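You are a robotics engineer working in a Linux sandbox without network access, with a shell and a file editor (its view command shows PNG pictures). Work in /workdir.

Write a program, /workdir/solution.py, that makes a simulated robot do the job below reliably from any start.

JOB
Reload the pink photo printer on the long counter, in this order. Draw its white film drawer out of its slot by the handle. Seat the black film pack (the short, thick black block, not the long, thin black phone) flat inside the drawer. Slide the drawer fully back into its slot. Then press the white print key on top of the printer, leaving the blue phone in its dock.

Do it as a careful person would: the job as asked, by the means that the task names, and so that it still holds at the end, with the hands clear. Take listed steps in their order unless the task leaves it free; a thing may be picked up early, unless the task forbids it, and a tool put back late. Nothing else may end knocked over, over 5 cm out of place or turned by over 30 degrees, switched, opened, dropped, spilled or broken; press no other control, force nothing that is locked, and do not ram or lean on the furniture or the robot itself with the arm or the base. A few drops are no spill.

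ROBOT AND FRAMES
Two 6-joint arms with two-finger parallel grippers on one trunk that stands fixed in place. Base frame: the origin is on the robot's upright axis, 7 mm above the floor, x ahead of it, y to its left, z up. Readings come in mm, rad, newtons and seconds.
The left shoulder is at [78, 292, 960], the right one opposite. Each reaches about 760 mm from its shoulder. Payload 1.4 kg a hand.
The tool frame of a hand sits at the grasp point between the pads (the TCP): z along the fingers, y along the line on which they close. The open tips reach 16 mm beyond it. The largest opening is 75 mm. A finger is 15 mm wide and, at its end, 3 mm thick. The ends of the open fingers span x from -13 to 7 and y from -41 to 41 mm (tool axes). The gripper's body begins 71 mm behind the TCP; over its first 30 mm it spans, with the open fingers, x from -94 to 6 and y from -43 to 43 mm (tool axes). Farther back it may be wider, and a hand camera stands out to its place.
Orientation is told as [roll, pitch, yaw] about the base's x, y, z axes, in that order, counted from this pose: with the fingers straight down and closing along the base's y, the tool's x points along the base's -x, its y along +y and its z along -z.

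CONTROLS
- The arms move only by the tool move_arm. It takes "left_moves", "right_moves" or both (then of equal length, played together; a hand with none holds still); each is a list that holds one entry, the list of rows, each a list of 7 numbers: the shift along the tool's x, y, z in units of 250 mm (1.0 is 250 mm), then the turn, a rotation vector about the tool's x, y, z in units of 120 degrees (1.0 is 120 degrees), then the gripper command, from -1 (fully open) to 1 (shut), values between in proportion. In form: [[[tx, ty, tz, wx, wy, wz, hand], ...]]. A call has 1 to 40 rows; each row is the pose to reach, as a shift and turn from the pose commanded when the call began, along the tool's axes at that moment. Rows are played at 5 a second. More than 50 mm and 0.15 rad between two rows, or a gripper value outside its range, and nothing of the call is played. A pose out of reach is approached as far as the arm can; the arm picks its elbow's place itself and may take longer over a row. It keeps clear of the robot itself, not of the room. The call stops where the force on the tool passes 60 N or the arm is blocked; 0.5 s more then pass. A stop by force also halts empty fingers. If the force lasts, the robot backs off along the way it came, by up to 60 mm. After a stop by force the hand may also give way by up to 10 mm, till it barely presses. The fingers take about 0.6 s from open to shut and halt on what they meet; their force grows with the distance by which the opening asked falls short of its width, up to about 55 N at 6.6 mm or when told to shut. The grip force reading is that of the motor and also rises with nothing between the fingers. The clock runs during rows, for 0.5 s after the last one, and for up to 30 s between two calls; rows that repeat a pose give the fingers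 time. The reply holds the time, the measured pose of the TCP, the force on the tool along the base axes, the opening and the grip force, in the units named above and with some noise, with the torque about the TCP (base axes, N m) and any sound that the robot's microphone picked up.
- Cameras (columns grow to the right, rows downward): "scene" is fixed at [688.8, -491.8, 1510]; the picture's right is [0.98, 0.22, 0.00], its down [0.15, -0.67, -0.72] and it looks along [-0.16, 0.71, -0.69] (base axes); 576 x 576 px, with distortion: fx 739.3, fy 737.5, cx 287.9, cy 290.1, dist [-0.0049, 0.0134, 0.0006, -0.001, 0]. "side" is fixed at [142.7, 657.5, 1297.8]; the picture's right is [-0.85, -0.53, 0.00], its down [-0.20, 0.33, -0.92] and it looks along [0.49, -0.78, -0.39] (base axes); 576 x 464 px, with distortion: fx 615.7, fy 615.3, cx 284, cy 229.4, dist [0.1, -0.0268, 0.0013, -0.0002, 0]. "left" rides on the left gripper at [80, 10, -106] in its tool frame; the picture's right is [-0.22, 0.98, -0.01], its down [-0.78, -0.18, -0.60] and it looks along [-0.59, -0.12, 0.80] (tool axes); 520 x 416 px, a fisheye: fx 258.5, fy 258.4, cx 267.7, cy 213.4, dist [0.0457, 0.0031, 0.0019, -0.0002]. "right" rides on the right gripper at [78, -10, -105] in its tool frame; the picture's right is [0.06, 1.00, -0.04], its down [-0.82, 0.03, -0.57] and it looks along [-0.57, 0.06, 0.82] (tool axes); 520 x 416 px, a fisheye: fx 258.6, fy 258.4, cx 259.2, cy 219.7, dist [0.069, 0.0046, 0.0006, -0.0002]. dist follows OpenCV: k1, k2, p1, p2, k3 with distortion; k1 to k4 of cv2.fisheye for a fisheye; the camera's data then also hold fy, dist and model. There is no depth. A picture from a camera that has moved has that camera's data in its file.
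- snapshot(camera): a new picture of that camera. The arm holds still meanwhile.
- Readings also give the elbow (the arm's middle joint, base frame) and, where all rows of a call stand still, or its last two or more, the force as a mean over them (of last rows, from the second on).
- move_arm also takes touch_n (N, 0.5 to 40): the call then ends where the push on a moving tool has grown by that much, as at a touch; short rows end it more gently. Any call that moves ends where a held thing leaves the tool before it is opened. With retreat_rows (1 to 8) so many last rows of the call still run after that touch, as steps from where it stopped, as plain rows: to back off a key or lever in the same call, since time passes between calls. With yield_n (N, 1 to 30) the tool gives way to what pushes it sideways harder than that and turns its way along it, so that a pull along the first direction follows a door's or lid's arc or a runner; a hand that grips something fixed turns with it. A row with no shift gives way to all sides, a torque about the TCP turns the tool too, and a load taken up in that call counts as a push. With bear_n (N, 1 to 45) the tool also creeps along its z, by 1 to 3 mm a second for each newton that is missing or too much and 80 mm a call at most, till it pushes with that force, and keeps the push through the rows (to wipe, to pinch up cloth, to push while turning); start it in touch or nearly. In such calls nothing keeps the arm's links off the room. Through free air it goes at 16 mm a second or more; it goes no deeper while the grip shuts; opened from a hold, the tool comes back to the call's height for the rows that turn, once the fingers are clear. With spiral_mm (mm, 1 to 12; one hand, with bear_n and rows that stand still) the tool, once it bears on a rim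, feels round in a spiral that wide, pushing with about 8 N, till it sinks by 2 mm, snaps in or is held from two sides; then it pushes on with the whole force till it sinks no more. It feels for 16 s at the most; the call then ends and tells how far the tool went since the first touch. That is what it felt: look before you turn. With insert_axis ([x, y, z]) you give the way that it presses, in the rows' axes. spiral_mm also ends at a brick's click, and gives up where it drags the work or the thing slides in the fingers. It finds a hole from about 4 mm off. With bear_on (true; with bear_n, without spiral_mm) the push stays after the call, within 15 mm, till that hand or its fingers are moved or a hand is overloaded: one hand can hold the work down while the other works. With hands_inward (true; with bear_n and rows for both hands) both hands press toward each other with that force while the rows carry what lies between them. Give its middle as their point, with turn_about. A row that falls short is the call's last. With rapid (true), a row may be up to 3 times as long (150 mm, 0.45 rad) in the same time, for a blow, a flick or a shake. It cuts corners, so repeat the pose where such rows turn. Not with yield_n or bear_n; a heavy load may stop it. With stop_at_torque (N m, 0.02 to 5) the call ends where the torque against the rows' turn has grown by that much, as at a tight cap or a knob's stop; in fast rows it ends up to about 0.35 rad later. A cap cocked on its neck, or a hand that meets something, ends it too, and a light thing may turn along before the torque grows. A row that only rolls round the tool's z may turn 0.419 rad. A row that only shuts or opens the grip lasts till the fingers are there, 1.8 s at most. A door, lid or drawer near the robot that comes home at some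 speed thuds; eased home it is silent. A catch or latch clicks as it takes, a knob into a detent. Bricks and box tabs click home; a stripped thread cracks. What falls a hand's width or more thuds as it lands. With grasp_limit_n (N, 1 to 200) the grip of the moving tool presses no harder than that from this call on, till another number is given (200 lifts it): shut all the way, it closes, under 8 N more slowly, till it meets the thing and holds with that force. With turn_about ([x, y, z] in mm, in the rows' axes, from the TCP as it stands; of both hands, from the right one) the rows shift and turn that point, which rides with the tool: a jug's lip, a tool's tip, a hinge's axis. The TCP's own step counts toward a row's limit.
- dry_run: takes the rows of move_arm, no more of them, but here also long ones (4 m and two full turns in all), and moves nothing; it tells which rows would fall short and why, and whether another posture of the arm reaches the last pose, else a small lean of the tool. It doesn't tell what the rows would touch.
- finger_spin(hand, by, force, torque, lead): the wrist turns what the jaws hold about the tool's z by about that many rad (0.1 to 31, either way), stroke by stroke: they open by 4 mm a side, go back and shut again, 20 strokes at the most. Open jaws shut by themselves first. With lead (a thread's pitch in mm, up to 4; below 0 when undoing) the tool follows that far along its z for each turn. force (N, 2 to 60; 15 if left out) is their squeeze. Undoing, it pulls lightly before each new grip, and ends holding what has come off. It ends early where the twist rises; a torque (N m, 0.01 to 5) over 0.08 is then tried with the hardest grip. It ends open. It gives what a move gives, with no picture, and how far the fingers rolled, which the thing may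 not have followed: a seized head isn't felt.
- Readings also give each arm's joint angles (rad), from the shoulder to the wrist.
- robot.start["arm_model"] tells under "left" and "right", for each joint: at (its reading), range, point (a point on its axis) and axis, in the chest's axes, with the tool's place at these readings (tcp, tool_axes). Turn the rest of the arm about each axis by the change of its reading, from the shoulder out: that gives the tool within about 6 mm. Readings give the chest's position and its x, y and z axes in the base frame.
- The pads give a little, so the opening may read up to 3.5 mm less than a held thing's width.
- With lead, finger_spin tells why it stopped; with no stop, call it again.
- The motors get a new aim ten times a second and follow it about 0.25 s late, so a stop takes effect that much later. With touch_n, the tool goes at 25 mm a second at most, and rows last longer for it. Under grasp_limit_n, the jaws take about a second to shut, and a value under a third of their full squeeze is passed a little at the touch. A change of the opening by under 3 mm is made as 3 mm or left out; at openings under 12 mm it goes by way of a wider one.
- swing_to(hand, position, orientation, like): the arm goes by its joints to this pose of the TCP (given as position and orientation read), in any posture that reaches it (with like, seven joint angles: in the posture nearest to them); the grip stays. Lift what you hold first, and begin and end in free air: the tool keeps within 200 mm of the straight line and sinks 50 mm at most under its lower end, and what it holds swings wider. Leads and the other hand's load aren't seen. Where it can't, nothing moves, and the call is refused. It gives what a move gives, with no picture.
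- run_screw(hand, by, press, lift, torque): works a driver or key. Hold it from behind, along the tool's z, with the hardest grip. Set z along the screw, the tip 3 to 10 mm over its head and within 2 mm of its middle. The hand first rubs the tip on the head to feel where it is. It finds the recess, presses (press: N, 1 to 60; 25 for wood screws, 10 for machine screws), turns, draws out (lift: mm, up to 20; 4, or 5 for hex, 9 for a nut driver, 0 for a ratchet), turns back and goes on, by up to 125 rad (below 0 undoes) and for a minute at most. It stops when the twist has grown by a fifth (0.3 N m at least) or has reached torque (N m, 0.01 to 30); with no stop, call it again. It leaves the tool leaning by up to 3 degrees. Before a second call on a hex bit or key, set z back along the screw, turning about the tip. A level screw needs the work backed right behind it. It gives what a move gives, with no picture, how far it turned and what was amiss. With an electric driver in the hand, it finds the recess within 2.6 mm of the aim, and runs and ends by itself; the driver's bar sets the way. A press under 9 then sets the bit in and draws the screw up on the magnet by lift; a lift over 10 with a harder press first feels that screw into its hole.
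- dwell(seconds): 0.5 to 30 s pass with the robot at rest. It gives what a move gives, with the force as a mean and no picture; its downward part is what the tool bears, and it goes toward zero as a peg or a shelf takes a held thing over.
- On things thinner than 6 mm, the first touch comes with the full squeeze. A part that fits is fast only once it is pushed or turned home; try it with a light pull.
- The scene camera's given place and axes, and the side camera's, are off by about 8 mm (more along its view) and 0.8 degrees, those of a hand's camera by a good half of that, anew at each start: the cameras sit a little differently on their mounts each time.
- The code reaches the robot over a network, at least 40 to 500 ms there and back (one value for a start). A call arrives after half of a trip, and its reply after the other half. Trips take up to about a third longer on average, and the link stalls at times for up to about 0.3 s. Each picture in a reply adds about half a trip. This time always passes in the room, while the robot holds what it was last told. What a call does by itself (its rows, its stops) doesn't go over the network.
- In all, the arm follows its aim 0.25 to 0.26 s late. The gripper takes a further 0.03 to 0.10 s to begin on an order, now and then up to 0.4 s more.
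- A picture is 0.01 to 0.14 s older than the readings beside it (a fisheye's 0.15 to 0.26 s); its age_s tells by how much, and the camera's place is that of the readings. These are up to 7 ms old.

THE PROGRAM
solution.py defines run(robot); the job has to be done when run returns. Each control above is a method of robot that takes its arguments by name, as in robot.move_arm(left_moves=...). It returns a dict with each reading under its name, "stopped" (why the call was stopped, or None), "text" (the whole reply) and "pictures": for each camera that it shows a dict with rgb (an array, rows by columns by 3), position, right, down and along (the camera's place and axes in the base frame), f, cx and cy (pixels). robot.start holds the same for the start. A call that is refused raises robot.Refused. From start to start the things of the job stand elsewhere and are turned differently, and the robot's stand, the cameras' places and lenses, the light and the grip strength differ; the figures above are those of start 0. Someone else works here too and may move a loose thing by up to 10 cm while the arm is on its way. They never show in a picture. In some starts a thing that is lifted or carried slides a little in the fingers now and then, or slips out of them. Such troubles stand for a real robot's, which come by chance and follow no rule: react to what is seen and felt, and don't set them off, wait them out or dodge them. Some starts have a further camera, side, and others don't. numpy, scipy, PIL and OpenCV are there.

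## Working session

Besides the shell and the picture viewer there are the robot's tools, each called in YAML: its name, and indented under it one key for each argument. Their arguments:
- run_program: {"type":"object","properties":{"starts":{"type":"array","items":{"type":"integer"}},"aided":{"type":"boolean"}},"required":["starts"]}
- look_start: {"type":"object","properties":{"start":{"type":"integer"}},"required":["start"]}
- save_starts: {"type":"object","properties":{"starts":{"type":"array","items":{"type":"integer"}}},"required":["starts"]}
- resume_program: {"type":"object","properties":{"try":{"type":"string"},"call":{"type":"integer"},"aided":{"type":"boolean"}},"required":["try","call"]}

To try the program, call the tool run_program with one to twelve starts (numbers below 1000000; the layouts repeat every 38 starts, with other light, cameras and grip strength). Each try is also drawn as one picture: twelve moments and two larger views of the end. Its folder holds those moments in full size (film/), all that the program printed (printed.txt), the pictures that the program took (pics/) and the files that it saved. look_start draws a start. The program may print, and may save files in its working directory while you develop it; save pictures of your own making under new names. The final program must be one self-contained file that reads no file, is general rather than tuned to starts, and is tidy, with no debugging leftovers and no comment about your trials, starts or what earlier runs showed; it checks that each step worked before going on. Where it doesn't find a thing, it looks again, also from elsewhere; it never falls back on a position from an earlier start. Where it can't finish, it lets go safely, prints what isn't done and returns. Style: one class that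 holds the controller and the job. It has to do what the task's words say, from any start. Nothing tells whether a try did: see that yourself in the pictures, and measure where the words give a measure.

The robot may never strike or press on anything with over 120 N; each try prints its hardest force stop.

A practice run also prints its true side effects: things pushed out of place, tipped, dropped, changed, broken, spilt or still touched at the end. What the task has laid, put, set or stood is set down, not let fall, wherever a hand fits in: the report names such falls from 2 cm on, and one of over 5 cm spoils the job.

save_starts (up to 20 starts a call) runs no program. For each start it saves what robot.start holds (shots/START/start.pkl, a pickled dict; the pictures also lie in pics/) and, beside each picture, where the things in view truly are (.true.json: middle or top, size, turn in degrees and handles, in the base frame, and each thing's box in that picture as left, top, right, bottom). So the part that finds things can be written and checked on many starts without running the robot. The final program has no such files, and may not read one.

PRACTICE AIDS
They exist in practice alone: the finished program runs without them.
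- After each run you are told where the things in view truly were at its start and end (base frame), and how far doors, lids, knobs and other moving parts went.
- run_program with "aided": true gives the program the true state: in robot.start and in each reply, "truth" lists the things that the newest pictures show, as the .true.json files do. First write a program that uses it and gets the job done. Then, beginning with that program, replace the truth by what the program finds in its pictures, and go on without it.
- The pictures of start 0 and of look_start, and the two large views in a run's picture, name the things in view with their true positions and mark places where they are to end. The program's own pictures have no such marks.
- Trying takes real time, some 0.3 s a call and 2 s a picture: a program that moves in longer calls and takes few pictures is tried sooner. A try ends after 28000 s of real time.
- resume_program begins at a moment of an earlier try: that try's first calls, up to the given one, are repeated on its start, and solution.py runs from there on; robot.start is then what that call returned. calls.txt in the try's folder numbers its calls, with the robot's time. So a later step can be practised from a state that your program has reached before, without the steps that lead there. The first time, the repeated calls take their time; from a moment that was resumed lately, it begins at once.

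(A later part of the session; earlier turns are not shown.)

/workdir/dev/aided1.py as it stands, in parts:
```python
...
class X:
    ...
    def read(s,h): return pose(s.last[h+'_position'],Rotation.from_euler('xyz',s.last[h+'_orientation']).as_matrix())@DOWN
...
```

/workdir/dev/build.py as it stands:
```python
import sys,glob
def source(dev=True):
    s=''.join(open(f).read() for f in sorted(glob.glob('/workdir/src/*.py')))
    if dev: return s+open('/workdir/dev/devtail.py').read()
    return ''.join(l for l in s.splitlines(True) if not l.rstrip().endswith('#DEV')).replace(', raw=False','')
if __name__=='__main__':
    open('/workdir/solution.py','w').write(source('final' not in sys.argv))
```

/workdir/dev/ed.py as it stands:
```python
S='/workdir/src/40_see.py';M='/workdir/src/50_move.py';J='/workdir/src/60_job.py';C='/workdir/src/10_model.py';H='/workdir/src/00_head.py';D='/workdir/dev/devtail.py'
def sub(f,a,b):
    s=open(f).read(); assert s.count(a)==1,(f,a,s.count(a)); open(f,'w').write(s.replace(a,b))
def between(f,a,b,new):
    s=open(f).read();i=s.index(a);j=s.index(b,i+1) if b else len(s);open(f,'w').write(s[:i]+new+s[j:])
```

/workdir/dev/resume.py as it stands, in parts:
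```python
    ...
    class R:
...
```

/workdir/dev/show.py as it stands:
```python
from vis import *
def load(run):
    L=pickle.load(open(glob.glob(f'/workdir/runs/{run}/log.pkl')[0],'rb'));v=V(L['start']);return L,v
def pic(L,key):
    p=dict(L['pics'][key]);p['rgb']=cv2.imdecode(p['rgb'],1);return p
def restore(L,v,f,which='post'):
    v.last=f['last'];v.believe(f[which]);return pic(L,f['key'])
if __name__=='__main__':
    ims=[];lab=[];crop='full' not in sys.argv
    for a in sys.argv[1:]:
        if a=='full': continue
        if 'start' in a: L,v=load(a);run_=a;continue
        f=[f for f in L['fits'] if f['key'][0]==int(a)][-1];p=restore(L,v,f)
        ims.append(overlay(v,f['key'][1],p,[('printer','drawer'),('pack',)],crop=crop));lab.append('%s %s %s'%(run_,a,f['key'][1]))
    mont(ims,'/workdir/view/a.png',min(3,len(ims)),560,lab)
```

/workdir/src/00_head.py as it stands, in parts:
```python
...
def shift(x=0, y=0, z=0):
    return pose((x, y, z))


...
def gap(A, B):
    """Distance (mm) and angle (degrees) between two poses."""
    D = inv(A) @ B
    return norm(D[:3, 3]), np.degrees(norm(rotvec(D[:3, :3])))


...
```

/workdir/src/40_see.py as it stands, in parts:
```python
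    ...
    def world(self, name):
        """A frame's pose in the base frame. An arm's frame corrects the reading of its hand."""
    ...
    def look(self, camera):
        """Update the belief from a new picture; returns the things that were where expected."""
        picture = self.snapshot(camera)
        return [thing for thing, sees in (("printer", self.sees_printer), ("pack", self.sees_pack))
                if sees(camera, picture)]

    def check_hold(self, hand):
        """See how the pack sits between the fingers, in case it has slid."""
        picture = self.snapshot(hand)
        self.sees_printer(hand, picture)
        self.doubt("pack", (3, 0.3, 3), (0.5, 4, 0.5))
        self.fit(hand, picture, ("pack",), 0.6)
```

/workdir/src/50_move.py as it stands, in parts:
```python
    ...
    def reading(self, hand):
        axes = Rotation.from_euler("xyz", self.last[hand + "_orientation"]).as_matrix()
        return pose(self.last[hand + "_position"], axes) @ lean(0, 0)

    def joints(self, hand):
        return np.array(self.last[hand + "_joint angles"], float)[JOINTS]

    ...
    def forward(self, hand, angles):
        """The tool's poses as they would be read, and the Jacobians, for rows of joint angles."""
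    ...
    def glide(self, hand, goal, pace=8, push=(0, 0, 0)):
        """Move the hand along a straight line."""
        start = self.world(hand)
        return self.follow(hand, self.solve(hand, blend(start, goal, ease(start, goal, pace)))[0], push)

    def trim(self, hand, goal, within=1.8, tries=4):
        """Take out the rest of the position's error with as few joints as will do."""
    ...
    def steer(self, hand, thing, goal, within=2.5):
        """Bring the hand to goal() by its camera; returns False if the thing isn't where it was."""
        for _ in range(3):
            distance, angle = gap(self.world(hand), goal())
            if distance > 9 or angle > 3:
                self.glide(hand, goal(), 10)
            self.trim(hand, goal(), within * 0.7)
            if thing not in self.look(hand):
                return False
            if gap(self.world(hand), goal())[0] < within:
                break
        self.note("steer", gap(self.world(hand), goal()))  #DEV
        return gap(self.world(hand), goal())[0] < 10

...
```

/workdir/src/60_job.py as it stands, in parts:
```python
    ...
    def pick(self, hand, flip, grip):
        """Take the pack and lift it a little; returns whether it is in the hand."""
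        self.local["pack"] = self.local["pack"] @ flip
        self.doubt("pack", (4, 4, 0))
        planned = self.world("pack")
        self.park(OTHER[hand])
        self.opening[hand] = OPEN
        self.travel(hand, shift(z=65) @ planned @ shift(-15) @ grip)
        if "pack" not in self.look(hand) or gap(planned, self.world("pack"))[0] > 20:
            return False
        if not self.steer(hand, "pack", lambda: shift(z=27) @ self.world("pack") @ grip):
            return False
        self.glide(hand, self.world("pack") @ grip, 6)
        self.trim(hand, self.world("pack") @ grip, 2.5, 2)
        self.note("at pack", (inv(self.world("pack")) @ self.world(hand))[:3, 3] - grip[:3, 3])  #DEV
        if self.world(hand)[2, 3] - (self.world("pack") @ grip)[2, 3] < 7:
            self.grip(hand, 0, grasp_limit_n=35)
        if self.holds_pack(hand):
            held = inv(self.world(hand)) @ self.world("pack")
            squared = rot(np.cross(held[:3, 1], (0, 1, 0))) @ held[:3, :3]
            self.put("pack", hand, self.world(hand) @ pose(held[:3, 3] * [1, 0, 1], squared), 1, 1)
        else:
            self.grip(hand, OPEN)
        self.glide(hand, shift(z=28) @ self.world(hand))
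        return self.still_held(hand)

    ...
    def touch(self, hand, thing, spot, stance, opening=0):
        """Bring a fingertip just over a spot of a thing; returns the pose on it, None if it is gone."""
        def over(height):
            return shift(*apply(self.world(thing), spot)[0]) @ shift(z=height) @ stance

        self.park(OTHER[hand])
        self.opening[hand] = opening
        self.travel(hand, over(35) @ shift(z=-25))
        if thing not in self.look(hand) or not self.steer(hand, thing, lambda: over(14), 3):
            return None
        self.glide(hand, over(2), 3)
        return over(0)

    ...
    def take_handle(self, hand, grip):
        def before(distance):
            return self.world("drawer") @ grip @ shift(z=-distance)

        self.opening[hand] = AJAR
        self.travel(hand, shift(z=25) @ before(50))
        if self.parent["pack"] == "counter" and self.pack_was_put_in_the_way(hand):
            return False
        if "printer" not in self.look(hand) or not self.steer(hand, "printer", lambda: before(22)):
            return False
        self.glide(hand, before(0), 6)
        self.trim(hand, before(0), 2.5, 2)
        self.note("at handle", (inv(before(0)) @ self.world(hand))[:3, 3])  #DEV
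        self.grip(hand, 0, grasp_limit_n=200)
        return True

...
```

```bash
cd /workdir/dev && python3 - <<'E'
from ed import *
sub(S,'''    def check_hold(self, hand):''','''    def sights(self, hand, thing):
        """Whether a thing is where expected, and the hand's camera tells where the hand is from it."""
        seen = self.look(hand)
        return thing in seen or bool(seen) and thing in self.look("scene")

    def check_hold(self, hand):''')
sub(M,'''            if thing not in self.look(hand):
                return False''','''            if not self.sights(hand, thing):
                return False''')
sub(J,'''        if "pack" not in self.look(hand) or gap(''','''        if not self.sights(hand, "pack") or gap(''')
sub(J,'''        if thing not in self.look(hand) or not self.steer''','''        if not self.sights(hand, thing) or not self.steer''')
sub(J,'''        if "printer" not in self.look(hand) or not self.steer''','''        if not self.sights(hand, "printer") or not self.steer''')
E
python3 build.py; cd ..; for s in 16 18 19 0 5; do echo == $s; grep -E "haul|!!|grip " runs/027_start$s/notes.txt | cut -c1-120 | tail -9; done; grep -c . runs/027_start16/notes.txt;  grep -E "haul" runs/027_start16/notes.txt | head -16
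```

```text
== 16
115 224s haul 25.0 1.0 lag -1.2 slid 0.06 out 69.9
118 228s haul 25.0 1.0 lag -1.2 slid 0.13 out 44.0
121 233s haul 25.0 1.0 lag -1.3 slid 0.20 out 17.9
124 237s haul 13.9 1.0 lag -0.60 slid 0.24 out 3.2
125 237s !! move_arm None [heard: thud]
127 241s haul 5.7 1.0 lag 2.7 slid 0.71 out 0.36
128 245s     grip left 0 w 6.2 moved [0.40 0.30 0.20]
129 246s     grip left 20 w 20.0 moved [1.6 0.80 -1.1]
138 260s !! move_arm None [heard: click]
== 18
101 139s haul 12.0 1.8 lag -1.6 slid -0.16 out 96.0
104 142s haul 25.0 1.0 lag -1.2 slid -0.13 out 69.6
107 146s haul 25.0 1.0 lag -0.64 slid -0.07 out 44.2
110 149s haul 25.0 1.0 lag -0.23 slid -0.01 out 19.2
113 152s haul 15.2 1.0 lag -0.42 slid 0.01 out 3.8
116 154s haul 6.3 1.0 lag 2.2 slid 0.10 out 0.05
117 157s     grip left 0 w 6.1 moved [0.30 0.10 0.10]
118 158s     grip left 20 w 20.2 moved [2.8 -0.50 2.6]
138 180s !! move_arm None [heard: click]
== 19
93 132s haul 12.0 2.5 lag -2.8 slid 0.40 out 97.2
96 136s haul 25.0 1.1 lag 0.60 slid 0.51 out 72.3
99 139s haul 25.0 1.4 lag 0.40 slid 0.52 out 47.6
102 142s haul 25.0 1.6 lag -0.20 slid 0.49 out 21.9
105 145s haul 17.9 1.5 lag 0.17 slid 0.61 out 4.1
108 148s haul 6.6 1.6 lag 2.2 slid 1.1 out 0.09
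109 151s     grip left 0 w 6.3 moved [0.00 0.00 0.10]
110 152s     grip left 20 w 20.1 moved [1.8 1.3 0.80]
119 173s !! move_arm None [heard: click]
== 0
99 146s haul 25.0 1.0 lag -0.34 slid -0.19 out 71.8
102 149s haul 25.0 1.0 lag 0.46 slid -0.14 out 47.6
105 153s haul 25.0 1.2 lag 0.07 slid -0.08 out 23.2
108 156s haul 19.2 1.3 lag 0.81 slid 0.01 out 5.0
109 156s !! move_arm None [heard: thud]
111 159s haul 7.5 1.7 lag 2.2 slid 0.10 out 0.04
112 162s     grip left 0 w 6.0 moved [0.00 -0.10 0.10]
113 163s     grip left 20 w 19.9 moved [2.1 2.3 2.1]
122 174s !! move_arm None [heard: click]
== 5
95 135s haul 25.0 1.0 lag -0.16 slid -0.13 out 73.6
98 139s haul 25.0 1.0 lag 0.29 slid -0.11 out 48.9
101 142s haul 25.0 1.1 lag -0.27 slid -0.06 out 23.8
104 146s haul 19.8 1.0 lag 0.30 slid 0.04 out 4.3
105 146s !! move_arm None [heard: thud]
107 149s haul 6.8 1.2 lag 2.5 slid 0.16 out 0.17
108 152s     grip right 0 w 6.1 moved [0.10 -0.10 0.00]
109 153s     grip right 20 w 19.9 moved [1.7 -0.50 1.3]
119 165s !! move_arm None [heard: click]
198
53 120s haul -12.0 1.5 lag 0.49 slid 0.22 out 11.4
56 124s haul -25.0 1.7 lag 0.70 slid 0.30 out 35.5
59 129s haul -25.0 2.1 lag -0.89 slid 0.31 out 61.4
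62 133s haul -25.0 1.6 lag -0.11 slid 0.35 out 86.6
65 138s haul -19.4 1.6 lag -0.61 slid 0.33 out 106.7
68 142s haul -5.8 1.3 lag 1.7 slid 0.29 out 110.5
112 219s haul 12.0 1.3 lag -2.6 slid 0.02 out 96.4
115 224s haul 25.0 1.0 lag -1.2 slid 0.06 out 69.9
118 228s haul 25.0 1.0 lag -1.2 slid 0.13 out 44.0
121 233s haul 25.0 1.0 lag -1.3 slid 0.20 out 17.9
124 237s haul 13.9 1.0 lag -0.60 slid 0.24 out 3.2
127 241s haul 5.7 1.0 lag 2.7 slid 0.71 out 0.36
```

run_program:
  starts: [17,55,39,40,41,42,43,44]

```text
start 17: the program ran to its end; ended at 207 s after 129 calls; force stops 0; side effects: none; picture: runs/028_start17/film.png
truly, at the start (base frame, mm): film drawer middle [769.0, 41.0, 819.0], slid to 0.0 (shut 0.0, open 110.0); film pack middle [637.0, -111.0, 810.0], turned 25.0 degrees; film drawer top [772.0, 41.0, 814.0], turned -87.0 degrees; photo printer print key middle [747.0, -6.0, 865.0], slid to -0.0 (shut 0.0, open 3.0)
truly, at the end (base frame, mm): film drawer middle [769.0, 41.0, 819.0], slid to 0.2 (shut 0.0, open 110.0); film pack middle [770.0, 42.0, 823.0], turned 92.0 degrees; photo printer print key middle [748.0, -5.0, 865.0], slid to -0.0 (shut 0.0, open 3.0); trip form middle [558.0, 450.0, 802.0], its own corners [[623.0, 562.0, 802.0], [475.0, 548.0, 802.0], [494.0, 339.0, 802.0], [642.0, 352.0, 802.0]], 100% lying open; mobile phone middle [597.0, -380.0, 806.0], turned 91.0 degrees; card pouch middle [597.0, -524.0, 802.0], turned 116.0 degrees; paper stack middle [564.0, 711.0, 807.0], turned -2.0 degrees
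truly, parts that move: film drawer slides from 0 (shut) to 110 (open) mm: 0 at the start, 0 to 110 on the way, 0.2 at the end; photo printer print key slides from 0 (shut) to 3 (open) mm: -0 at the start, -0 to 3 on the way, -0 at the end; second counter top drawer slides from 0 (shut) to 448 (open) mm: 72.5 at the start, 72.5 to 72.5 on the way, 72.5 at the end; printer bed slides from -50 (shut) to 65 (open) mm: 0 at the start, 0 to 0 on the way, 0 at the end; printer gantry slides from 0 (shut) to 66 (open) mm: 0.1 at the start, 0.1 to 0.1 on the way, 0.1 at the end
Done: find the printer and the pack
Done: draw out the drawer
Done: seat the film pack
Done: shut the drawer
Done: press the print key
calls 129 pics 54 cpu 12 P [720.4 35.8 803.6 1.6] out 0.42 K drawer [57.1 -0.00 22.0] [-0.00 0.00 0.00]

start 55: the program ran to its end; ended at 174 s after 111 calls; force stops 0; side effects: none; picture: runs/028_start55/film.png
truly, at the start (base frame, mm): film drawer middle [769.0, 41.0, 819.0], slid to 0.0 (shut 0.0, open 110.0); film pack middle [637.0, -111.0, 810.0], turned 25.0 degrees; film drawer top [772.0, 41.0, 814.0], turned -87.0 degrees; photo printer print key middle [747.0, -6.0, 865.0], slid to -0.0 (shut 0.0, open 3.0)
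truly, at the end (base frame, mm): film drawer middle [770.0, 41.0, 819.0], slid to 0.0 (shut 0.0, open 110.0); film pack middle [771.0, 42.0, 823.0], turned 93.0 degrees; film drawer top [774.0, 42.0, 814.0], turned -88.0 degrees; photo printer print key middle [748.0, -5.0, 865.0], slid to -0.0 (shut 0.0, open 3.0); trip form middle [558.0, 450.0, 802.0], its own corners [[623.0, 562.0, 802.0], [475.0, 548.0, 802.0], [494.0, 339.0, 802.0], [642.0, 352.0, 802.0]], 100% lying open; mobile phone middle [597.0, -380.0, 806.0], turned 91.0 degrees; card pouch middle [597.0, -524.0, 802.0], turned 116.0 degrees; paper stack middle [564.0, 711.0, 807.0], turned -2.0 degrees
truly, parts that move: film drawer slides from 0 (shut) to 110 (open) mm: 0 at the start, 0 to 107.7 on the way, 0 at the end; photo printer print key slides from 0 (shut) to 3 (open) mm: -0 at the start, -0 to 3 on the way, -0 at the end; second counter top drawer slides from 0 (shut) to 448 (open) mm: 72.5 at the start, 72.5 to 72.5 on the way, 72.5 at the end; printer bed slides from -50 (shut) to 65 (open) mm: 0 at the start, 0 to 0 on the way, 0 at the end; printer gantry slides from 0 (shut) to 66 (open) mm: 0.1 at the start, 0.1 to 0.1 on the way, 0.1 at the end
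Done: find the printer and the pack
Done: draw out the drawer
Done: seat the film pack
Done: shut the drawer
Done: press the print key
calls 111 pics 51 cpu 12 P [720.0 34.5 804.0 2.4] out 0.34 K drawer [56.0 0.00 22.0] [0.00 -0.00 0.00]

start 39: the program ran to its end; ended at 166 s after 123 calls; force stops 0; side effects: none; picture: runs/028_start39/film.png
truly, at the start (base frame, mm): film drawer middle [747.0, 101.0, 822.0], slid to 0.0 (shut 0.0, open 110.0); film pack middle [614.0, 3.0, 814.0], turned 22.0 degrees; photo printer print key middle [728.0, 53.0, 868.0], slid to -0.0 (shut 0.0, open 3.0); mobile phone middle [589.0, -335.0, 810.0], turned 133.0 degrees; card pouch middle [579.0, -459.0, 805.0], turned 96.0 degrees; card pouch middle [593.0, -588.0, 805.0], turned 96.0 degrees; second counter top drawer middle [703.0, -144.0, 614.0], slid to 0.0 (shut 0.0, open 448.0); printer bed middle [830.0, -378.0, 865.0], slid to 0.0 (shut -50.0, open 65.0); filament printer switch middle [753.0, -557.0, 856.0], slid to 0.0 (shut 0.0, open 12.0)
truly, at the end (base frame, mm): film drawer middle [748.0, 101.0, 822.0], slid to 0.0 (shut 0.0, open 110.0); film pack middle [750.0, 104.0, 827.0], turned 95.0 degrees; photo printer print key middle [728.0, 53.0, 868.0], slid to -0.0 (shut 0.0, open 3.0); trip form middle [517.0, 500.0, 805.0], its own corners [[576.0, 614.0, 805.0], [429.0, 593.0, 805.0], [459.0, 385.0, 805.0], [605.0, 406.0, 805.0]], 100% lying open; card pouch middle [579.0, -459.0, 805.0], turned 96.0 degrees; mobile phone middle [589.0, -335.0, 810.0], turned 133.0 degrees; card pouch middle [593.0, -588.0, 805.0], turned 96.0 degrees
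truly, parts that move: film drawer slides from 0 (shut) to 110 (open) mm: 0 at the start, 0 to 110 on the way, 0 at the end; photo printer print key slides from 0 (shut) to 3 (open) mm: -0 at the start, -0 to 3 on the way, -0 at the end; second counter top drawer slides from 0 (shut) to 448 (open) mm: 0 at the start, 0 to 0 on the way, 0 at the end; printer bed slides from -50 (shut) to 65 (open) mm: 0 at the start, 0 to 0 on the way, 0 at the end; filament printer switch slides from 0 (shut) to 12 (open) mm: 0 at the start, 0 to 0 on the way, 0 at the end; print head slides from -65 (shut) to 80 (open) mm: 0 at the start, 0 to 0 on the way, 0 at the end
Done: find the printer and the pack
Done: draw out the drawer
Done: seat the film pack
Done: shut the drawer
Done: press the print key
calls 123 pics 55 cpu 13 P [696.8 107.5 803.5 5.0] out -0.18 K drawer [56.9 0.00 22.0] [-0.00 -0.00 0.00]

start 40: the program ran to its end; ended at 176 s after 130 calls; force stops 0; side effects: none; picture: runs/028_start40/film.png
truly, at the start (base frame, mm): film drawer middle [783.0, 101.0, 815.0], slid to 0.0 (shut 0.0, open 110.0); film pack middle [683.0, -98.0, 807.0], turned 96.0 degrees; photo printer print key middle [761.0, 55.0, 862.0], slid to -0.0 (shut 0.0, open 3.0)
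truly, at the end (base frame, mm): film drawer middle [783.0, 102.0, 815.0], slid to 0.5 (shut 0.0, open 110.0); film pack middle [786.0, 104.0, 820.0], turned 92.0 degrees; photo printer print key middle [762.0, 55.0, 862.0], slid to -0.0 (shut 0.0, open 3.0); card pouch middle [584.0, -449.0, 799.0], turned 93.0 degrees; mobile phone middle [596.0, -329.0, 803.0], turned 74.0 degrees; trip form middle [576.0, 512.0, 799.0], its own corners [[641.0, 623.0, 798.0], [494.0, 611.0, 799.0], [511.0, 401.0, 798.0], [658.0, 414.0, 799.0]], 100% lying open; card pouch middle [590.0, -578.0, 799.0], turned 93.0 degrees
truly, parts that move: film drawer slides from 0 (shut) to 110 (open) mm: 0 at the start, 0 to 110 on the way, 0.5 at the end; photo printer print key slides from 0 (shut) to 3 (open) mm: -0 at the start, -0 to 3 on the way, -0 at the end; printer bed slides from -50 (shut) to 65 (open) mm: 0 at the start, 0 to 0 on the way, 0 at the end; second counter top drawer slides from 0 (shut) to 448 (open) mm: 0 at the start, 0 to 0 on the way, 0 at the end; printer gantry slides from 0 (shut) to 66 (open) mm: 0.1 at the start, 0.1 to 0.1 on the way, 0.1 at the end; print head slides from -65 (shut) to 80 (open) mm: 0 at the start, 0 to 0 on the way, 0 at the end
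Done: find the printer and the pack
Done: draw out the drawer
Done: seat the film pack
Done: shut the drawer
Done: press the print key
calls 130 pics 59 cpu 17 P [726.2 102.1 801.0 2.0] out 0.74 K drawer [57.1 0.00 22.0] [0.00 0.00 -0.00]

start 41: the program ran to its end; ended at 198 s after 128 calls; force stops 0; side effects: none; picture: runs/028_start41/film.png
truly, at the start (base frame, mm): film drawer middle [754.0, 75.0, 817.0], slid to 0.0 (shut 0.0, open 110.0); film pack middle [550.0, -33.0, 809.0], turned 5.0 degrees; film drawer top [758.0, 76.0, 813.0], turned -88.0 degrees; photo printer print key middle [732.0, 29.0, 863.0], slid to -0.0 (shut 0.0, open 3.0); mobile phone middle [578.0, -344.0, 804.0], turned 36.0 degrees; card pouch middle [547.0, -488.0, 800.0], turned 83.0 degrees; card pouch middle [606.0, -582.0, 800.0], turned 109.0 degrees; second counter top drawer middle [670.0, -169.0, 608.0], slid to 27.6 (shut 0.0, open 448.0); printer bed middle [811.0, -407.0, 860.0], slid to 0.0 (shut -50.0, open 65.0); filament printer switch middle [725.0, -582.0, 851.0], slid to 0.0 (shut 0.0, open 12.0)
truly, at the end (base frame, mm): film drawer middle [755.0, 76.0, 817.0], slid to 0.3 (shut 0.0, open 110.0); film pack middle [756.0, 79.0, 822.0], turned -88.0 degrees; photo printer print key middle [733.0, 29.0, 863.0], slid to -0.0 (shut 0.0, open 3.0); trip form middle [546.0, 486.0, 800.0], its own corners [[611.0, 597.0, 800.0], [464.0, 584.0, 800.0], [481.0, 375.0, 800.0], [629.0, 387.0, 800.0]], 100% lying open; card pouch middle [547.0, -488.0, 800.0], turned 83.0 degrees; mobile phone middle [578.0, -344.0, 804.0], turned 36.0 degrees; card pouch middle [606.0, -582.0, 800.0], turned 109.0 degrees; paper stack middle [541.0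, 744.0, 806.0], turned 25.0 degrees
truly, parts that move: film drawer slides from 0 (shut) to 110 (open) mm: 0 at the start, 0 to 110 on the way, 0.3 at the end; photo printer print key slides from 0 (shut) to 3 (open) mm: -0 at the start, -0 to 3 on the way, -0 at the end; second counter top drawer slides from 0 (shut) to 448 (open) mm: 27.6 at the start, 27.6 to 27.6 on the way, 27.6 at the end; printer bed slides from -50 (shut) to 65 (open) mm: 0 at the start, 0 to 0 on the way, 0 at the end; filament printer switch slides from 0 (shut) to 12 (open) mm: 0 at the start, 0 to 0 on the way, 0 at the end; print head slides from -65 (shut) to 80 (open) mm: 0 at the start, 0 to 0 on the way, 0 at the end
Done: find the printer and the pack
Done: draw out the drawer
Done: seat the film pack
Done: shut the drawer
Done: press the print key
calls 128 pics 56 cpu 14 P [700.1 74.8 803.0 2.3] out 0.35 K drawer [57.2 -0.00 22.0] [0.00 0.00 -0.00]

start 42: the program ran to its end; ended at 258 s after 148 calls; force stops 0; side effects: none; picture: runs/028_start42/film.png
truly, at the start (base frame, mm): film drawer middle [794.0, 38.0, 822.0], slid to 0.0 (shut 0.0, open 110.0); film pack middle [562.0, -169.0, 814.0], turned -12.0 degrees; photo printer print key middle [773.0, -9.0, 868.0], slid to -0.0 (shut 0.0, open 3.0)
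truly, at the end (base frame, mm): film drawer middle [797.0, 38.0, 822.0], slid to 0.3 (shut 0.0, open 110.0); film pack middle [797.0, 38.0, 827.0], turned -88.0 degrees; photo printer print key middle [775.0, -8.0, 868.0], slid to -0.0 (shut 0.0, open 3.0); trip form middle [585.0, 448.0, 805.0], its own corners [[650.0, 559.0, 805.0], [503.0, 546.0, 805.0], [521.0, 337.0, 805.0], [668.0, 350.0, 805.0]], 100% lying open; mobile phone middle [614.0, -383.0, 809.0], turned 85.0 degrees; card pouch middle [605.0, -559.0, 805.0], turned 134.0 degrees; card pouch middle [622.0, -672.0, 805.0], turned 77.0 degrees
truly, parts that move: film drawer slides from 0 (shut) to 110 (open) mm: 0 at the start, 0 to 110 on the way, 0.3 at the end; photo printer print key slides from 0 (shut) to 3 (open) mm: -0 at the start, -0 to 3 on the way, -0 at the end; second counter top drawer slides from 0 (shut) to 448 (open) mm: 42.9 at the start, 42.9 to 42.9 on the way, 42.9 at the end; printer bed slides from -50 (shut) to 65 (open) mm: 0 at the start, 0 to 0 on the way, 0 at the end
Done: find the printer and the pack
Done: draw out the drawer
Done: seat the film pack
Done: shut the drawer
Done: press the print key
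calls 148 pics 59 cpu 13 P [748.2 40.4 805.4 2.3] out 0.76 K drawer [57.2 -0.00 22.0] [-0.00 -0.00 -0.00]

start 43: the program ran to its end; ended at 188 s after 124 calls; force stops 0; side effects: none; picture: runs/028_start43/film.png
truly, at the start (base frame, mm): film drawer middle [755.0, -15.0, 813.0], slid to 0.0 (shut 0.0, open 110.0); film pack middle [620.0, -24.0, 805.0], turned 139.0 degrees; photo printer print key middle [729.0, -59.0, 859.0], slid to -0.0 (shut 0.0, open 3.0); mobile phone middle [531.0, -423.0, 800.0], turned 94.0 degrees
truly, at the end (base frame, mm): film drawer middle [756.0, -15.0, 813.0], slid to 0.2 (shut 0.0, open 110.0); film pack middle [757.0, -13.0, 818.0], turned 86.0 degrees; photo printer print key middle [730.0, -59.0, 859.0], slid to -0.0 (shut 0.0, open 3.0); mobile phone middle [531.0, -423.0, 800.0], turned 94.0 degrees; card pouch middle [501.0, -542.0, 796.0], turned 87.0 degrees; trip form middle [592.0, 415.0, 796.0], its own corners [[668.0, 518.0, 796.0], [520.0, 521.0, 796.0], [516.0, 311.0, 796.0], [663.0, 308.0, 796.0]], 100% lying open; card pouch middle [494.0, -672.0, 796.0], turned 87.0 degrees; filament printer switch middle [658.0, -666.0, 847.0], slid to 0.0 (shut 0.0, open 12.0); paper stack middle [626.0, 673.0, 801.0], turned -8.0 degrees
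truly, parts that move: film drawer slides from 0 (shut) to 110 (open) mm: 0 at the start, 0 to 110 on the way, 0.2 at the end; photo printer print key slides from 0 (shut) to 3 (open) mm: -0 at the start, -0 to 3 on the way, -0 at the end; second counter top drawer slides from 0 (shut) to 448 (open) mm: 0 at the start, 0 to 0 on the way, 0 at the end; printer bed slides from -50 (shut) to 65 (open) mm: 0 at the start, 0 to 0 on the way, 0 at the end; printer gantry slides from 0 (shut) to 66 (open) mm: 0.1 at the start, 0.1 to 0.1 on the way, 0.1 at the end; filament printer switch slides from 0 (shut) to 12 (open) mm: 0 at the start, 0 to 0 on the way, 0 at the end
Done: find the printer and the pack
Done: draw out the drawer
Done: seat the film pack
Done: shut the drawer
Done: press the print key
calls 124 pics 54 cpu 14 P [697.2 -7.6 801.1 -4.2] out -0.28 K drawer [57.0 0.00 22.0] [0.00 -0.00 -0.00]

start 44: the program ran to its end; ended at 195 s after 136 calls; force stops 0; side effects: none; picture: runs/028_start44/film.png
truly, at the start (base frame, mm): film drawer middle [794.0, -6.0, 821.0], slid to 0.0 (shut 0.0, open 110.0); film pack middle [554.0, -7.0, 813.0], turned 158.0 degrees; film drawer top [798.0, -6.0, 817.0], turned -89.0 degrees; photo printer print key middle [771.0, -53.0, 868.0], slid to -0.0 (shut 0.0, open 3.0)
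truly, at the end (base frame, mm): film drawer middle [796.0, -6.0, 821.0], slid to 0.8 (shut 0.0, open 110.0); film pack middle [797.0, -3.0, 826.0], turned 91.0 degrees; film drawer top [799.0, -6.0, 817.0], turned -90.0 degrees; photo printer print key middle [774.0, -52.0, 868.0], slid to -0.0 (shut 0.0, open 3.0); trip form middle [595.0, 408.0, 805.0], its own corners [[662.0, 518.0, 804.0], [515.0, 509.0, 805.0], [528.0, 299.0, 805.0], [676.0, 308.0, 805.0]], 100% lying open; mobile phone middle [604.0, -433.0, 809.0], turned 97.0 degrees; card pouch middle [585.0, -552.0, 805.0], turned 92.0 degrees; paper stack middle [608.0, 669.0, 810.0], turned -3.0 degrees; card pouch middle [588.0, -682.0, 805.0], turned 92.0 degrees
truly, parts that move: film drawer slides from 0 (shut) to 110 (open) mm: 0 at the start, 0 to 110 on the way, 0.8 at the end; photo printer print key slides from 0 (shut) to 3 (open) mm: -0 at the start, -0 to 3 on the way, -0 at the end; second counter top drawer slides from 0 (shut) to 448 (open) mm: 0 at the start, 0 to 0 on the way, 0 at the end; printer bed slides from -50 (shut) to 65 (open) mm: 0 at the start, 0 to 0 on the way, 0 at the end; printer gantry slides from 0 (shut) to 66 (open) mm: 0.1 at the start, 0.1 to 0.1 on the way, 0.1 at the end
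Done: find the printer and the pack
Done: draw out the drawer
Done: seat the film pack
Done: shut the drawer
Done: press the print key
calls 136 pics 56 cpu 13 P [739.1 -8.6 804.4 0.40] out 0.72 K drawer [57.5 -0.00 22.0] [0.00 0.00 -0.00]
```

```bash
cd /workdir && cat > dev/sumr.py <<'E'
import sys,glob,re
for pat in sys.argv[1:]:
  for r in sorted(glob.glob(f'/workdir/runs/{pat}*/notes.txt')):
    L=open(r).read().splitlines();ev=[]
    for i,l in enumerate(L):
        w=l.split();k=w[2] if len(w)>2 else ''
        if k=='load': ev.append('L')
        elif k=='transfer': ev.append('D' if float(w[3])>8 else 'T')
        elif k=='search' and w[0]!='0': ev.append('s')
        elif 'at handle' in l: ev.append('H')
        elif k=='grip' and w[4]=='0' and float(w[6])>12: ev.append('g%.0f'%float(w[6]))
        elif k=='grip' and w[4]=='0' and float(w[6])<2.5: ev.append('g0!')
        elif k=='!!': ev.append('click' if 'click' in l else 'thud' if 'thud' in l else '['+l[l.index('!!'):][:90]+']')
        elif k=='fit' and w[5]=='NO': ev.append('no'+w[4][1]+w[0])
        elif k=='steer' and float(w[3][1:])>3.2: ev.append('steer'+w[3][1:])
    print(r.split('/')[-2],' '.join(ev))
E
python3 dev/sumr.py 009 010 014 026 027 028
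```

```text
009_start1 T g63 H L g63 H thud click
009_start2 T g63 H L g63 H thud click
009_start3 T g63 nor23 nor23 H L g63 [!! move_arm stopped in row 5 (left hand): the held thing left the tool; the commanded pose] L g63 steer4.9 H thud click
009_start4 T g63 H L noa46 noa47 s L g63 steer3.5 H thud
009_start5 T g63 H L g63 s L s D s L s T s T s T s T s T s T s
009_start6 nor0 nor0 T g63 H L g63 H thud H click
010_start10 H L g63 noa33 H click
010_start11 H L g63 H thud click
010_start12 T g64 H L g64 H click
010_start13 H L g63 H nor72 nor72 nor75 H nor88 nor88 nor91 nor91 nor92 nor92 s nor93 nor93 s nor95 H nor103 nor103 nor106 H nor114 nor114 nor117
010_start4 T g63 H L g63 H thud click
010_start7 H L noa22 noa23 s L g63 H thud click
010_start8 noe0 H L g63 H nor74 nor74 nor77 nor77 nor78 nor78 s steer8.2 H g0! nor105 nor105 nor106 nor106 s steer9.8 H g0! nor133 H nor141 nor141 nor144 nor144 nor145 nor145 s nor146 nor146 s
010_start9 T noa7 noa8 s T g63 H L g64 H click
014_start13 H H L noa61 noa62 s T g63 L g63 H H [!! move_arm stopped in row 8 (right hand): the force on the tool passed its limit at 84 N ] [!! swing_to None [stops so far: 1, the hardest at 84 N]] [!! move_arm None [stops so far: 1, the hardest at 84 N]] [!! move_arm None [stops so far: 1, the hardest at 84 N]] [!! move_arm None [stops so far: 1, the hardest at 84 N]] [!! move_arm stopped in row 3 (right hand): the force on the tool passed its limit at 79 N ] [!! swing_to None [stops so far: 2, the hardest at 84 N]] [!! move_arm None [stops so far: 2, the hardest at 84 N]] [!! move_arm None [stops so far: 2, the hardest at 84 N]] [!! move_arm None [stops so far: 2, the hardest at 84 N]] [!! move_arm None [stops so far: 2, the hardest at 84 N]] [!! move_arm None [stops so far: 2, the hardest at 84 N]]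 [!! move_arm None [stops so far: 2, the hardest at 84 N]] [!! move_arm None [stops so far: 2, the hardest at 84 N]] [!! move_arm None [stops so far: 2, the hardest at 84 N]] [!! move_arm None [stops so far: 2, the hardest at 84 N]] [!! move_arm None [stops so far: 2, the hardest at 84 N]] [!! move_arm None [stops so far: 2, the hardest at 84 N]] [!! move_arm None [stops so far: 2, the hardest at 84 N]] [!! move_arm None [stops so far: 2, the hardest at 84 N]] [!! move_arm None [stops so far: 2, the hardest at 84 N]] [!! move_arm None [stops so far: 2, the hardest at 84 N]] [!! move_arm None [stops so far: 2, the hardest at 84 N]] H [!! move_arm None [stops so far: 2, the hardest at 84 N]] [!! move_arm stopped in row 7 (right hand): the force on the tool passed its limit at 139 N] [!! swing_to None [stops so far: 3, the hardest at 139 N]] [!! move_arm None [stops so far: 3, the hardest at 139 N]] [!! move_arm None [stops so far: 3, the hardest at 139 N]] [!! move_arm None [stops so far: 3, the hardest at 139 N]] [!! move_arm None [stops so far: 3, the hardest at 139 N]] [!! move_arm None [stops so far: 3, the hardest at 139 N]] [!! move_arm None [stops so far: 3, the hardest at 139 N]] [!! move_arm None [stops so far: 3, the hardest at 139 N]] [!! move_arm None [stops so far: 3, the hardest at 139 N]] [!! move_arm None [stops so far: 3, the hardest at 139 N]] [!! move_arm None [stops so far: 3, the hardest at 139 N]] [!! move_arm None [stops so far: 3, the hardest at 139 N]] [!! move_arm None [stops so far: 3, the hardest at 139 N]] [!! move_arm None [stops so far: 3, the hardest at 139 N]] [!! move_arm None [stops so far: 3, the hardest at 139 N]] [!! move_arm None [stops so far: 3, the hardest at 139 N]] [!! move_arm None [stops so far: 3, the hardest at 139 N]] [!! move_arm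 None [stops so far: 3, the hardest at 139 N]] [!! move_arm None [stops so far: 3, the hardest at 139 N]] [!! move_arm None [stops so far: 3, the hardest at 139 N]] [!! move_arm None [stops so far: 3, the hardest at 139 N]] [!! move_arm None [stops so far: 3, the hardest at 139 N]] steer79.3 [!! move_arm None [stops so far: 3, the hardest at 139 N]] [!! move_arm None [stops so far: 3, the hardest at 139 N]] [!! move_arm None [stops so far: 3, the hardest at 139 N]] H [!! move_arm None [stops so far: 3, the hardest at 139 N]] [!! move_arm None [stops so far: 3, the hardest at 139 N]] [!! move_arm None [stops so far: 3, the hardest at 139 N]] [!! move_arm None [stops so far: 3, the hardest at 139 N]] [!! move_arm None [stops so far: 3, the hardest at 139 N]] [!! move_arm None [stops so far: 3, the hardest at 139 N]] [!! move_arm None [stops so far: 3, the hardest at 139 N]] [!! move_arm None [stops so far: 3, the hardest at 139 N]] [!! move_arm None [stops so far: 3, the hardest at 139 N]] [!! move_arm None [stops so far: 3, the hardest at 139 N]] [!! move_arm None [stops so far: 3, the hardest at 139 N]] [!! move_arm None [stops so far: 3, the hardest at 139 N]] [!! move_arm None [stops so far: 3, the hardest at 139 N]] [!! move_arm None [stops so far: 3, the hardest at 139 N]] [!! move_arm None [stops so far: 3, the hardest at 139 N]] [!! move_arm None [stops so far: 3, the hardest at 139 N]] [!! move_arm None [stops so far: 3, the hardest at 139 N]] [!! move_arm None [stops so far: 3, the hardest at 139 N]] [!! move_arm None [stops so far: 3, the hardest at 139 N]] [!! move_arm None [stops so far: 3, the hardest at 139 N]] [!! move_arm None [stops so far: 3, the hardest at 139 N]] [!! move_arm None [stops so far: 3, the hardest at 139 N]] [!! move_arm None [stops so far: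 3, the hardest at 139 N]] [!! move_arm None [stops so far: 3, the hardest at 139 N]] steer82.1 [!! move_arm None [stops so far: 3, the hardest at 139 N]] [!! move_arm None [stops so far: 3, the hardest at 139 N]] [!! move_arm None [stops so far: 3, the hardest at 139 N]] [!! move_arm None [stops so far: 3, the hardest at 139 N]] [!! move_arm None [stops so far: 3, the hardest at 139 N]] [!! move_arm None [stops so far: 3, the hardest at 139 N]] [!! move_arm None [stops so far: 3, the hardest at 139 N]] H [!! move_arm None [stops so far: 3, the hardest at 139 N]] [!! move_arm None [stops so far: 3, the hardest at 139 N]] [!! move_arm None [stops so far: 3, the hardest at 139 N]] [!! move_arm None [stops so far: 3, the hardest at 139 N]] [!! move_arm None [stops so far: 3, the hardest at 139 N]] [!! move_arm None [stops so far: 3, the hardest at 139 N]] [!! move_arm None [stops so far: 3, the hardest at 139 N]] [!! move_arm None [stops so far: 3, the hardest at 139 N]] [!! move_arm None [stops so far: 3, the hardest at 139 N]] [!! move_arm None [stops so far: 3, the hardest at 139 N]] [!! move_arm None [stops so far: 3, the hardest at 139 N]] [!! move_arm None [stops so far: 3, the hardest at 139 N]] [!! move_arm None [stops so far: 3, the hardest at 139 N]] [!! move_arm None [stops so far: 3, the hardest at 139 N]] [!! move_arm None [stops so far: 3, the hardest at 139 N]] [!! move_arm None [stops so far: 3, the hardest at 139 N]] [!! move_arm None [stops so far: 3, the hardest at 139 N]] [!! move_arm None [stops so far: 3, the hardest at 139 N]] [!! move_arm None [stops so far: 3, the hardest at 139 N]] [!! move_arm None [stops so far: 3, the hardest at 139 N]] [!! move_arm None [stops so far: 3, the hardest at 139 N]] [!! move_arm None [stops so far: 3, the hardest at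 139 N]] [!! move_arm None [stops so far: 3, the hardest at 139 N]] [!! move_arm None [stops so far: 3, the hardest at 139 N]] steer82.6 [!! move_arm None [stops so far: 3, the hardest at 139 N]] [!! move_arm None [stops so far: 3, the hardest at 139 N]] [!! move_arm None [stops so far: 3, the hardest at 139 N]] [!! move_arm None [stops so far: 3, the hardest at 139 N]] H [!! move_arm None [stops so far: 3, the hardest at 139 N]] [!! move_arm None [stops so far: 3, the hardest at 139 N]] [!! move_arm None [stops so far: 3, the hardest at 139 N]] [!! move_arm None [stops so far: 3, the hardest at 139 N]] [!! move_arm None [stops so far: 3, the hardest at 139 N]] [!! move_arm None [stops so far: 3, the hardest at 139 N]] [!! move_arm None [stops so far: 3, the hardest at 139 N]] [!! move_arm None [stops so far: 3, the hardest at 139 N]] [!! move_arm None [stops so far: 3, the hardest at 139 N]] [!! move_arm None [stops so far: 3, the hardest at 139 N]]
014_start4 T g63 H L g63 H thud click
014_start8 noe0 H nor20 H L noa62 noa63 s s T g63 L g63 H thud click [!! move_arm stopped in row 15 (left hand): the force on the tool passed its limit at 60 N ] [!! swing_to None [stops so far: 1, the hardest at 60 N]]
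026_start13 H H noa80 L g63 H thud click
026_start14 H L g63 H thud H click
026_start15 noi0 noi2 H L g64 steer8.6 H thud click
026_start8 noe0 H nor20 s s H L L g63 H thud click
027_start0 T g65 noa21 H L g63 H thud click
027_start16 D T g63 H L g63 nor90 nor90 H thud click
027_start17 D noa7 D noa15 noa16 s s D noa22 noa23 s s D noa30 noa31 s s D noa37 noa38 s s D noa45 noa46 s s
027_start18 T noa9 noa10 s T g63 s s H L g63 H click
027_start19 T g63 H L g63 H click
027_start5 T noa7 noa8 s s s T g63 H L g63 H thud click
028_start17 D H L g63 noa66 H click
028_start39 noe0 T g64 H L g64 H click
028_start40 T noa7 noa8 noa9 s s T g63 H L g63 H thud click
028_start41 T g63 noa18 H L g63 H click
028_start42 T g63 H L g63 steer13.7 H click
028_start43 T g63 noa25 s s H L g63 H nor103 click
028_start44 noe0 T g63 H L g63 H thud click
028_start55 D noa20 H L g64 H click
```

```bash
cd /workdir && sed -i "s/elif k=='!!':/elif k=='!!' and 'None [stops so far' not in l:/" dev/sumr.py; for r in 028_start42 026_start15; do awk '/ load /{f=1} f' runs/$r/notes.txt | awk '/grip .* 0 w 6[0-9]/{f=1} f; /SEATED/{exit}' | cut -c1-150; grep " load " runs/$r/notes.txt; echo; done
```

```text
61 113s     grip left 0 w 63.4 moved [1.7 -1.5 1.1]
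62 115s     glide left [558.0 -88.5 852.7] err [-1.2 -0.30 -1.4] 0.16 q 1.0 w 63.4
62 115s travel left [670.5 37.3 879.3] [-9 0]
64 118s   fit left printer OK 0.75 120 P [746.2 40.8 806.0 2.5] out 110.6 arm [1.3 8.6 -8.6]
64 118s   fit left pack OK 0.85 65 K left [-61.3 -0.35 62.8] [0.70 -2.1 0.40]
67 123s     trim 3 err [0.05 0.35 -1.6] 1.1
68 123s   fit left printer OK 0.75 128 P [746.4 40.5 806.0 2.4] out 110.7 arm [-0.02 11.3 -11.2]
72 130s     trim 4 err [-1.7 -0.60 -6.6] 1.4
73 130s   fit left printer OK 0.70 135 P [746.3 40.2 806.0 2.3] out 111.0 arm [1.2 14.0 -10.6]
74 132s     trim 1 err [-0.22 -0.20 -1.6] 1.3
75 132s   fit left printer OK 0.75 124 P [746.3 40.1 806.0 2.4] out 110.8 arm [1.3 14.1 -10.8]
75 132s steer [1.8 1.1]
76 134s     glide left [670.9 37.0 860.8] err [-0.86 0.77 -5.0] 0.28 q 0.54 w 63.4
80 140s     trim 4 err [1.7 -0.23 3.7] 0.36
81 140s   fit left printer OK 0.79 145 P [746.3 40.5 806.0 2.5] out 110.7 arm [2.3 8.8 -8.1]
85 147s     trim 4 err [1.8 -0.11 9.8] 0.35
86 147s   fit left printer OK 0.74 136 P [746.4 40.6 806.0 2.5] out 110.6 arm [1.1 6.8 -10.1]
90 154s     trim 4 err [-3.9 1.2 -15.9] 2.0
91 154s   fit left printer OK 0.76 194 P [746.3 40.4 806.0 2.4] out 110.6 arm [3.1 8.3 -7.4]
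91 154s steer [13.7 1.7]
95 160s     trim 4 err [1.1 -0.38 5.1] 0.50
96 160s   fit left printer OK 0.83 190 P [746.2 40.4 806.0 2.4] out 110.5 arm [3.7 9.0 -7.4]
99 165s     trim 3 err [0.31 -1.7 -0.04] 0.76
100 165s   fit left printer OK 0.81 217 P [746.2 40.2 806.0 2.5] out 110.5 arm [3.7 9.5 -7.0]
100 165s steer [1.1 0.67]
101 168s     glide left [671.0 37.0 838.8] err [-0.43 -1.1 0.66] 0.29 q 0.65 w 63.4
102 169s     grip left 72 w 72.2 moved [-0.60 1.1 -1.0]
103 172s     glide left [669.9 37.0 878.4] err [0.40 0.80 0.80] 0.11 q 0.48 w 72.2
103 172s travel left [643.1 35.8 928.0] [6]
105 173s   fit left printer OK 0.79 293 P [746.4 40.3 806.0 2.5] out 110.4 arm [1.2 8.2 -8.0]
105 173s SEATED? 0.69 0.69 0.48
54 97s load left [-22.0 0.00 9.6] 46.0 4

51 67s     grip left 0 w 63.6 moved [-0.30 -0.50 -0.50]
52 68s     glide left [532.7 36.4 849.5] err [0.00 0.70 0.00] 0.16 q 1.2 w 63.6
52 68s travel left [635.8 146.1 876.7] [-11 0]
54 72s   fit left printer OK 0.79 290 P [705.9 153.7 801.9 5.9] out 110.4 arm [-14.7 12.2 -11.9]
54 72s   fit left pack OK 0.86 89 K left [-63.7 -0.90 61.6] [-1.6 -4.1 1.3]
55 73s     glide left [637.0 146.6 871.9] err [-0.14 -0.88 1.8] 0.28 q 0.48 w 63.6
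59 78s     trim 4 err [-1.8 0.92 -8.2] 1.1
60 78s   fit left printer OK 0.85 294 P [706.3 153.7 801.9 5.9] out 110.4 arm [-19.3 13.7 -13.5]
61 80s     glide left [637.5 146.5 871.8] err [-1.2 0.13 -0.01] 0.21 q 0.31 w 63.6
62 80s   fit left printer OK 0.85 284 P [706.9 153.2 801.9 5.8] out 110.3 arm [-21.0 14.9 -14.0]
66 85s     trim 4 err [2.0 -0.85 9.9] 2.2
67 85s   fit left printer OK 0.82 235 P [706.9 153.2 801.9 5.9] out 110.3 arm [-20.4 15.0 -15.8]
67 85s steer [8.6 2.1]
68 86s     glide left [638.1 146.1 857.9] err [-1.9 1.5 -8.1] 0.55 q 0.42 w 63.6
71 90s     trim 3 err [0.09 0.19 -1.5] 0.21
72 90s   fit left printer OK 0.85 309 P [706.9 153.2 801.9 5.9] out 110.3 arm [-20.5 15.6 -14.4]
72 90s steer [0.79 0.25]
73 91s     glide left [638.1 146.1 845.8] err [-1.5 0.98 -4.0] 0.43 q 0.49 w 63.6
75 94s     trim 2 err [-0.46 -0.32 0.70] 0.45
76 94s   fit left printer OK 0.73 337 P [706.6 153.4 801.9 5.9] out 110.3 arm [-18.4 14.4 -13.8]
80 99s     trim 4 err [0.25 0.01 -0.41] 0.45
81 99s   fit left printer OK 0.72 271 P [706.6 153.4 801.9 5.9] out 110.3 arm [-18.4 13.6 -13.6]
81 99s steer [0.91 0.45]
82 100s     glide left [637.8 146.3 835.9] err [-0.39 0.16 -0.24] 0.29 q 0.65 w 63.6
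83 102s     grip left 72 w 72.5 moved [-0.50 0.70 -0.70]
84 104s     glide left [636.9 147.2 874.9] err [-0.60 0.10 0.80] 0.21 q 0.43 w 72.5
84 104s travel left [604.0 142.9 923.9] [10]
86 105s   fit left printer OK 0.75 431 P [705.9 153.8 801.6 5.8] out 110.2 arm [-3.4 12.2 -14.1]
86 105s SEATED? 1.1 0.97 0.56
38 48s load left [-15.0 0.00 10.9] 26.0 4
```

```bash
cd /workdir/dev && python3 - <<'E'
from show import *
np.set_printoptions(precision=2)
for run in ('028_start42','026_start15','028_start40'):
  L,v=load(run)
  for f in L['fits'][12::7]:
    v.last=f['last'];q=v.joints('left');T=v.forward('left',q[None])[0][0];R=v.reading('left')
    print(f['key'],q,T[:3,3]-R[:3,3],'%.2f'%gap(T,R)[1],v.last['left_joint angles'][2])
E
cat > x1.py <<'E'
def test(d):
    h='left';np.set_printoptions(precision=3)
    pl=d.play
    def play(hand,aims,**k):
        q0=d.joints(hand);a0=d.aim[hand].copy();r=pl(hand,aims,**k)
        print('daim',(1000*(d.aim[hand]-a0)).round().astype(int),'dq',(1000*(d.joints(hand)-q0)).round().astype(int),'lead',(1000*(d.aim[hand]-d.load[hand]-d.joints(hand))).round().astype(int),'el %.2f'%d.joints(hand)[2],(d.world(h)-G)[:3,3].round(1));return r
    d.play=play
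    G0=d.world(h)
    for dz in (-14,0,-14):
        G=shift(z=dz)@G0;print('go',dz)
        d.glide(h,G,10);d.trim(h,G,1.7,8)
E
python3 resume.py 028_start42 75 x1.py
```

```text
(4, 'left') [0.31 0.3  1.43 0.8  1.63 0.08] [-0.47 -0.13 -0.37] 0.16 0.0
(11, 'right') [-0.36  0.19  1.48  1.39  1.54  0.03] [0.02 0.39 0.13] 0.09 0.0
(25, 'left') [ 0.43  0.94  1.2  -0.02  1.53 -1.24] [0.13 0.03 0.2 ] 0.02 0.0
(34, 'scene') [ 0.44  1.13  1.05 -0.07  1.51 -1.2 ] [-0.11 -0.04 -0.24] 0.06 0.0
(41, 'left') [ 0.48  0.96  1.41 -0.28  1.54 -1.18] [-0.03 -0.32  0.21] 0.09 0.0
(47, 'left') [ 0.53  0.83  1.68 -0.42  1.58 -1.16] [-0.31 -0.17 -0.15] 0.03 0.0
(56, 'left') [0.72 0.83 1.17 0.33 1.77 0.27] [ 0.   -0.17 -0.75] 0.06 0.0
(75, 'left') [0.5  1.3  0.35 0.67 1.97 0.45] [-0.25  0.17 -0.61] 0.09 0.0
(107, 'left') [ 0.53  0.6   1.8  -0.25  1.59 -1.16] [-0.25  0.35 -0.32] 0.14 0.0
(122, 'scene') [ 0.46  1.    1.29 -0.16  1.53 -1.18] [-0.11 -0.15 -0.29] 0.08 0.0
(132, 'left') [ 0.41  1.22  0.85  0.09  1.5  -1.2 ] [-0.17  0.42 -0.47] 0.13 0.0
(4, 'left') [0.3  0.3  1.44 0.8  1.63 0.08] [ 0.41 -0.15  0.23] 0.08 0.0
(13, 'left') [ 0.35  0.86  1.42 -0.03  1.69 -1.3 ] [-0.1   0.1  -0.14] 0.09 0.0
(22, 'left') [ 0.38  0.83  1.55 -0.16  1.72 -1.26] [0.13 0.25 0.07] 0.15 0.0
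(30, 'scene') [ 0.47  0.64  1.92 -0.32  1.77 -1.2 ] [-0.05 -0.3  -0.19] 0.04 0.0
(38, 'left') [ 0.49  0.49  2.05 -0.31  1.79 -1.19] [ 0.34 -0.05  0.36] 0.08 0.0
(54, 'left') [0.31 1.04 0.72 0.76 1.76 0.33] [0.15 0.21 0.42] 0.11 0.0
(81, 'left') [0.31 1.2  0.53 0.81 1.77 0.3 ] [-0.13  0.38 -0.75] 0.12 0.0
(101, 'left') [ 0.45  0.66  1.85 -0.26  1.76 -1.21] [ 0.23 -0.05  0.11] 0.08 0.0
(112, 'scene') [ 0.35  0.94  1.33 -0.02  1.69 -1.28] [-0.01 -0.29  0.2 ] 0.07 0.0
(128, 'left') [ 0.33  1.15  0.69  0.39  1.5  -1.69] [ 0.04 -0.64  0.54] 0.12 0.0
(4, 'left') [0.3  0.3  1.44 0.8  1.63 0.08] [-0.11  0.48  0.26] 0.07 0.0
(9, 'right') [-0.3   0.16  1.5   1.35  1.64  0.  ] [0.04 0.06 0.27] 0.05 0.0
(13, 'right') [-0.3   0.16  1.5   1.35  1.64  0.  ] [0.04 0.06 0.27] 0.05 0.0
(28, 'right') [-0.3   0.16  1.5   1.35  1.64  0.  ] [0.04 0.06 0.27] 0.05 0.0
(38, 'scene') [ 0.37  1.16  0.91  0.25  1.55 -1.34] [ 0.02 -0.22  0.48] 0.10 0.0
(46, 'scene') [ 0.42  0.9   1.41 -0.    1.58 -1.3 ] [0.22 0.54 0.78] 0.17 0.0
(53, 'left') [ 0.46  0.78  1.65 -0.12  1.61 -1.27] [ 0.18 -0.23  0.58] 0.12 0.0
(62, 'left') [0.71 0.83 1.19 0.33 1.79 0.11] [-0.45  0.13 -0.62] 0.08 0.0
(78, 'left') [0.4  1.08 0.86 0.43 1.9  0.24] [-0.37  0.1  -0.56] 0.10 0.0
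(99, 'scene') [ 0.44  0.8   1.61 -0.11  1.6  -1.29] [-0.13 -0.57  0.95] 0.17 0.0
(109, 'left') [ 0.38  1.05  1.13  0.12  1.55 -1.33] [-0.57 -0.53 -0.09] 0.10 0.0
(123, 'left') [ 0.39  1.24  0.75  0.07  1.5  -1.68] [-0.47 -0.7  -0.08] 0.09 0.0
```

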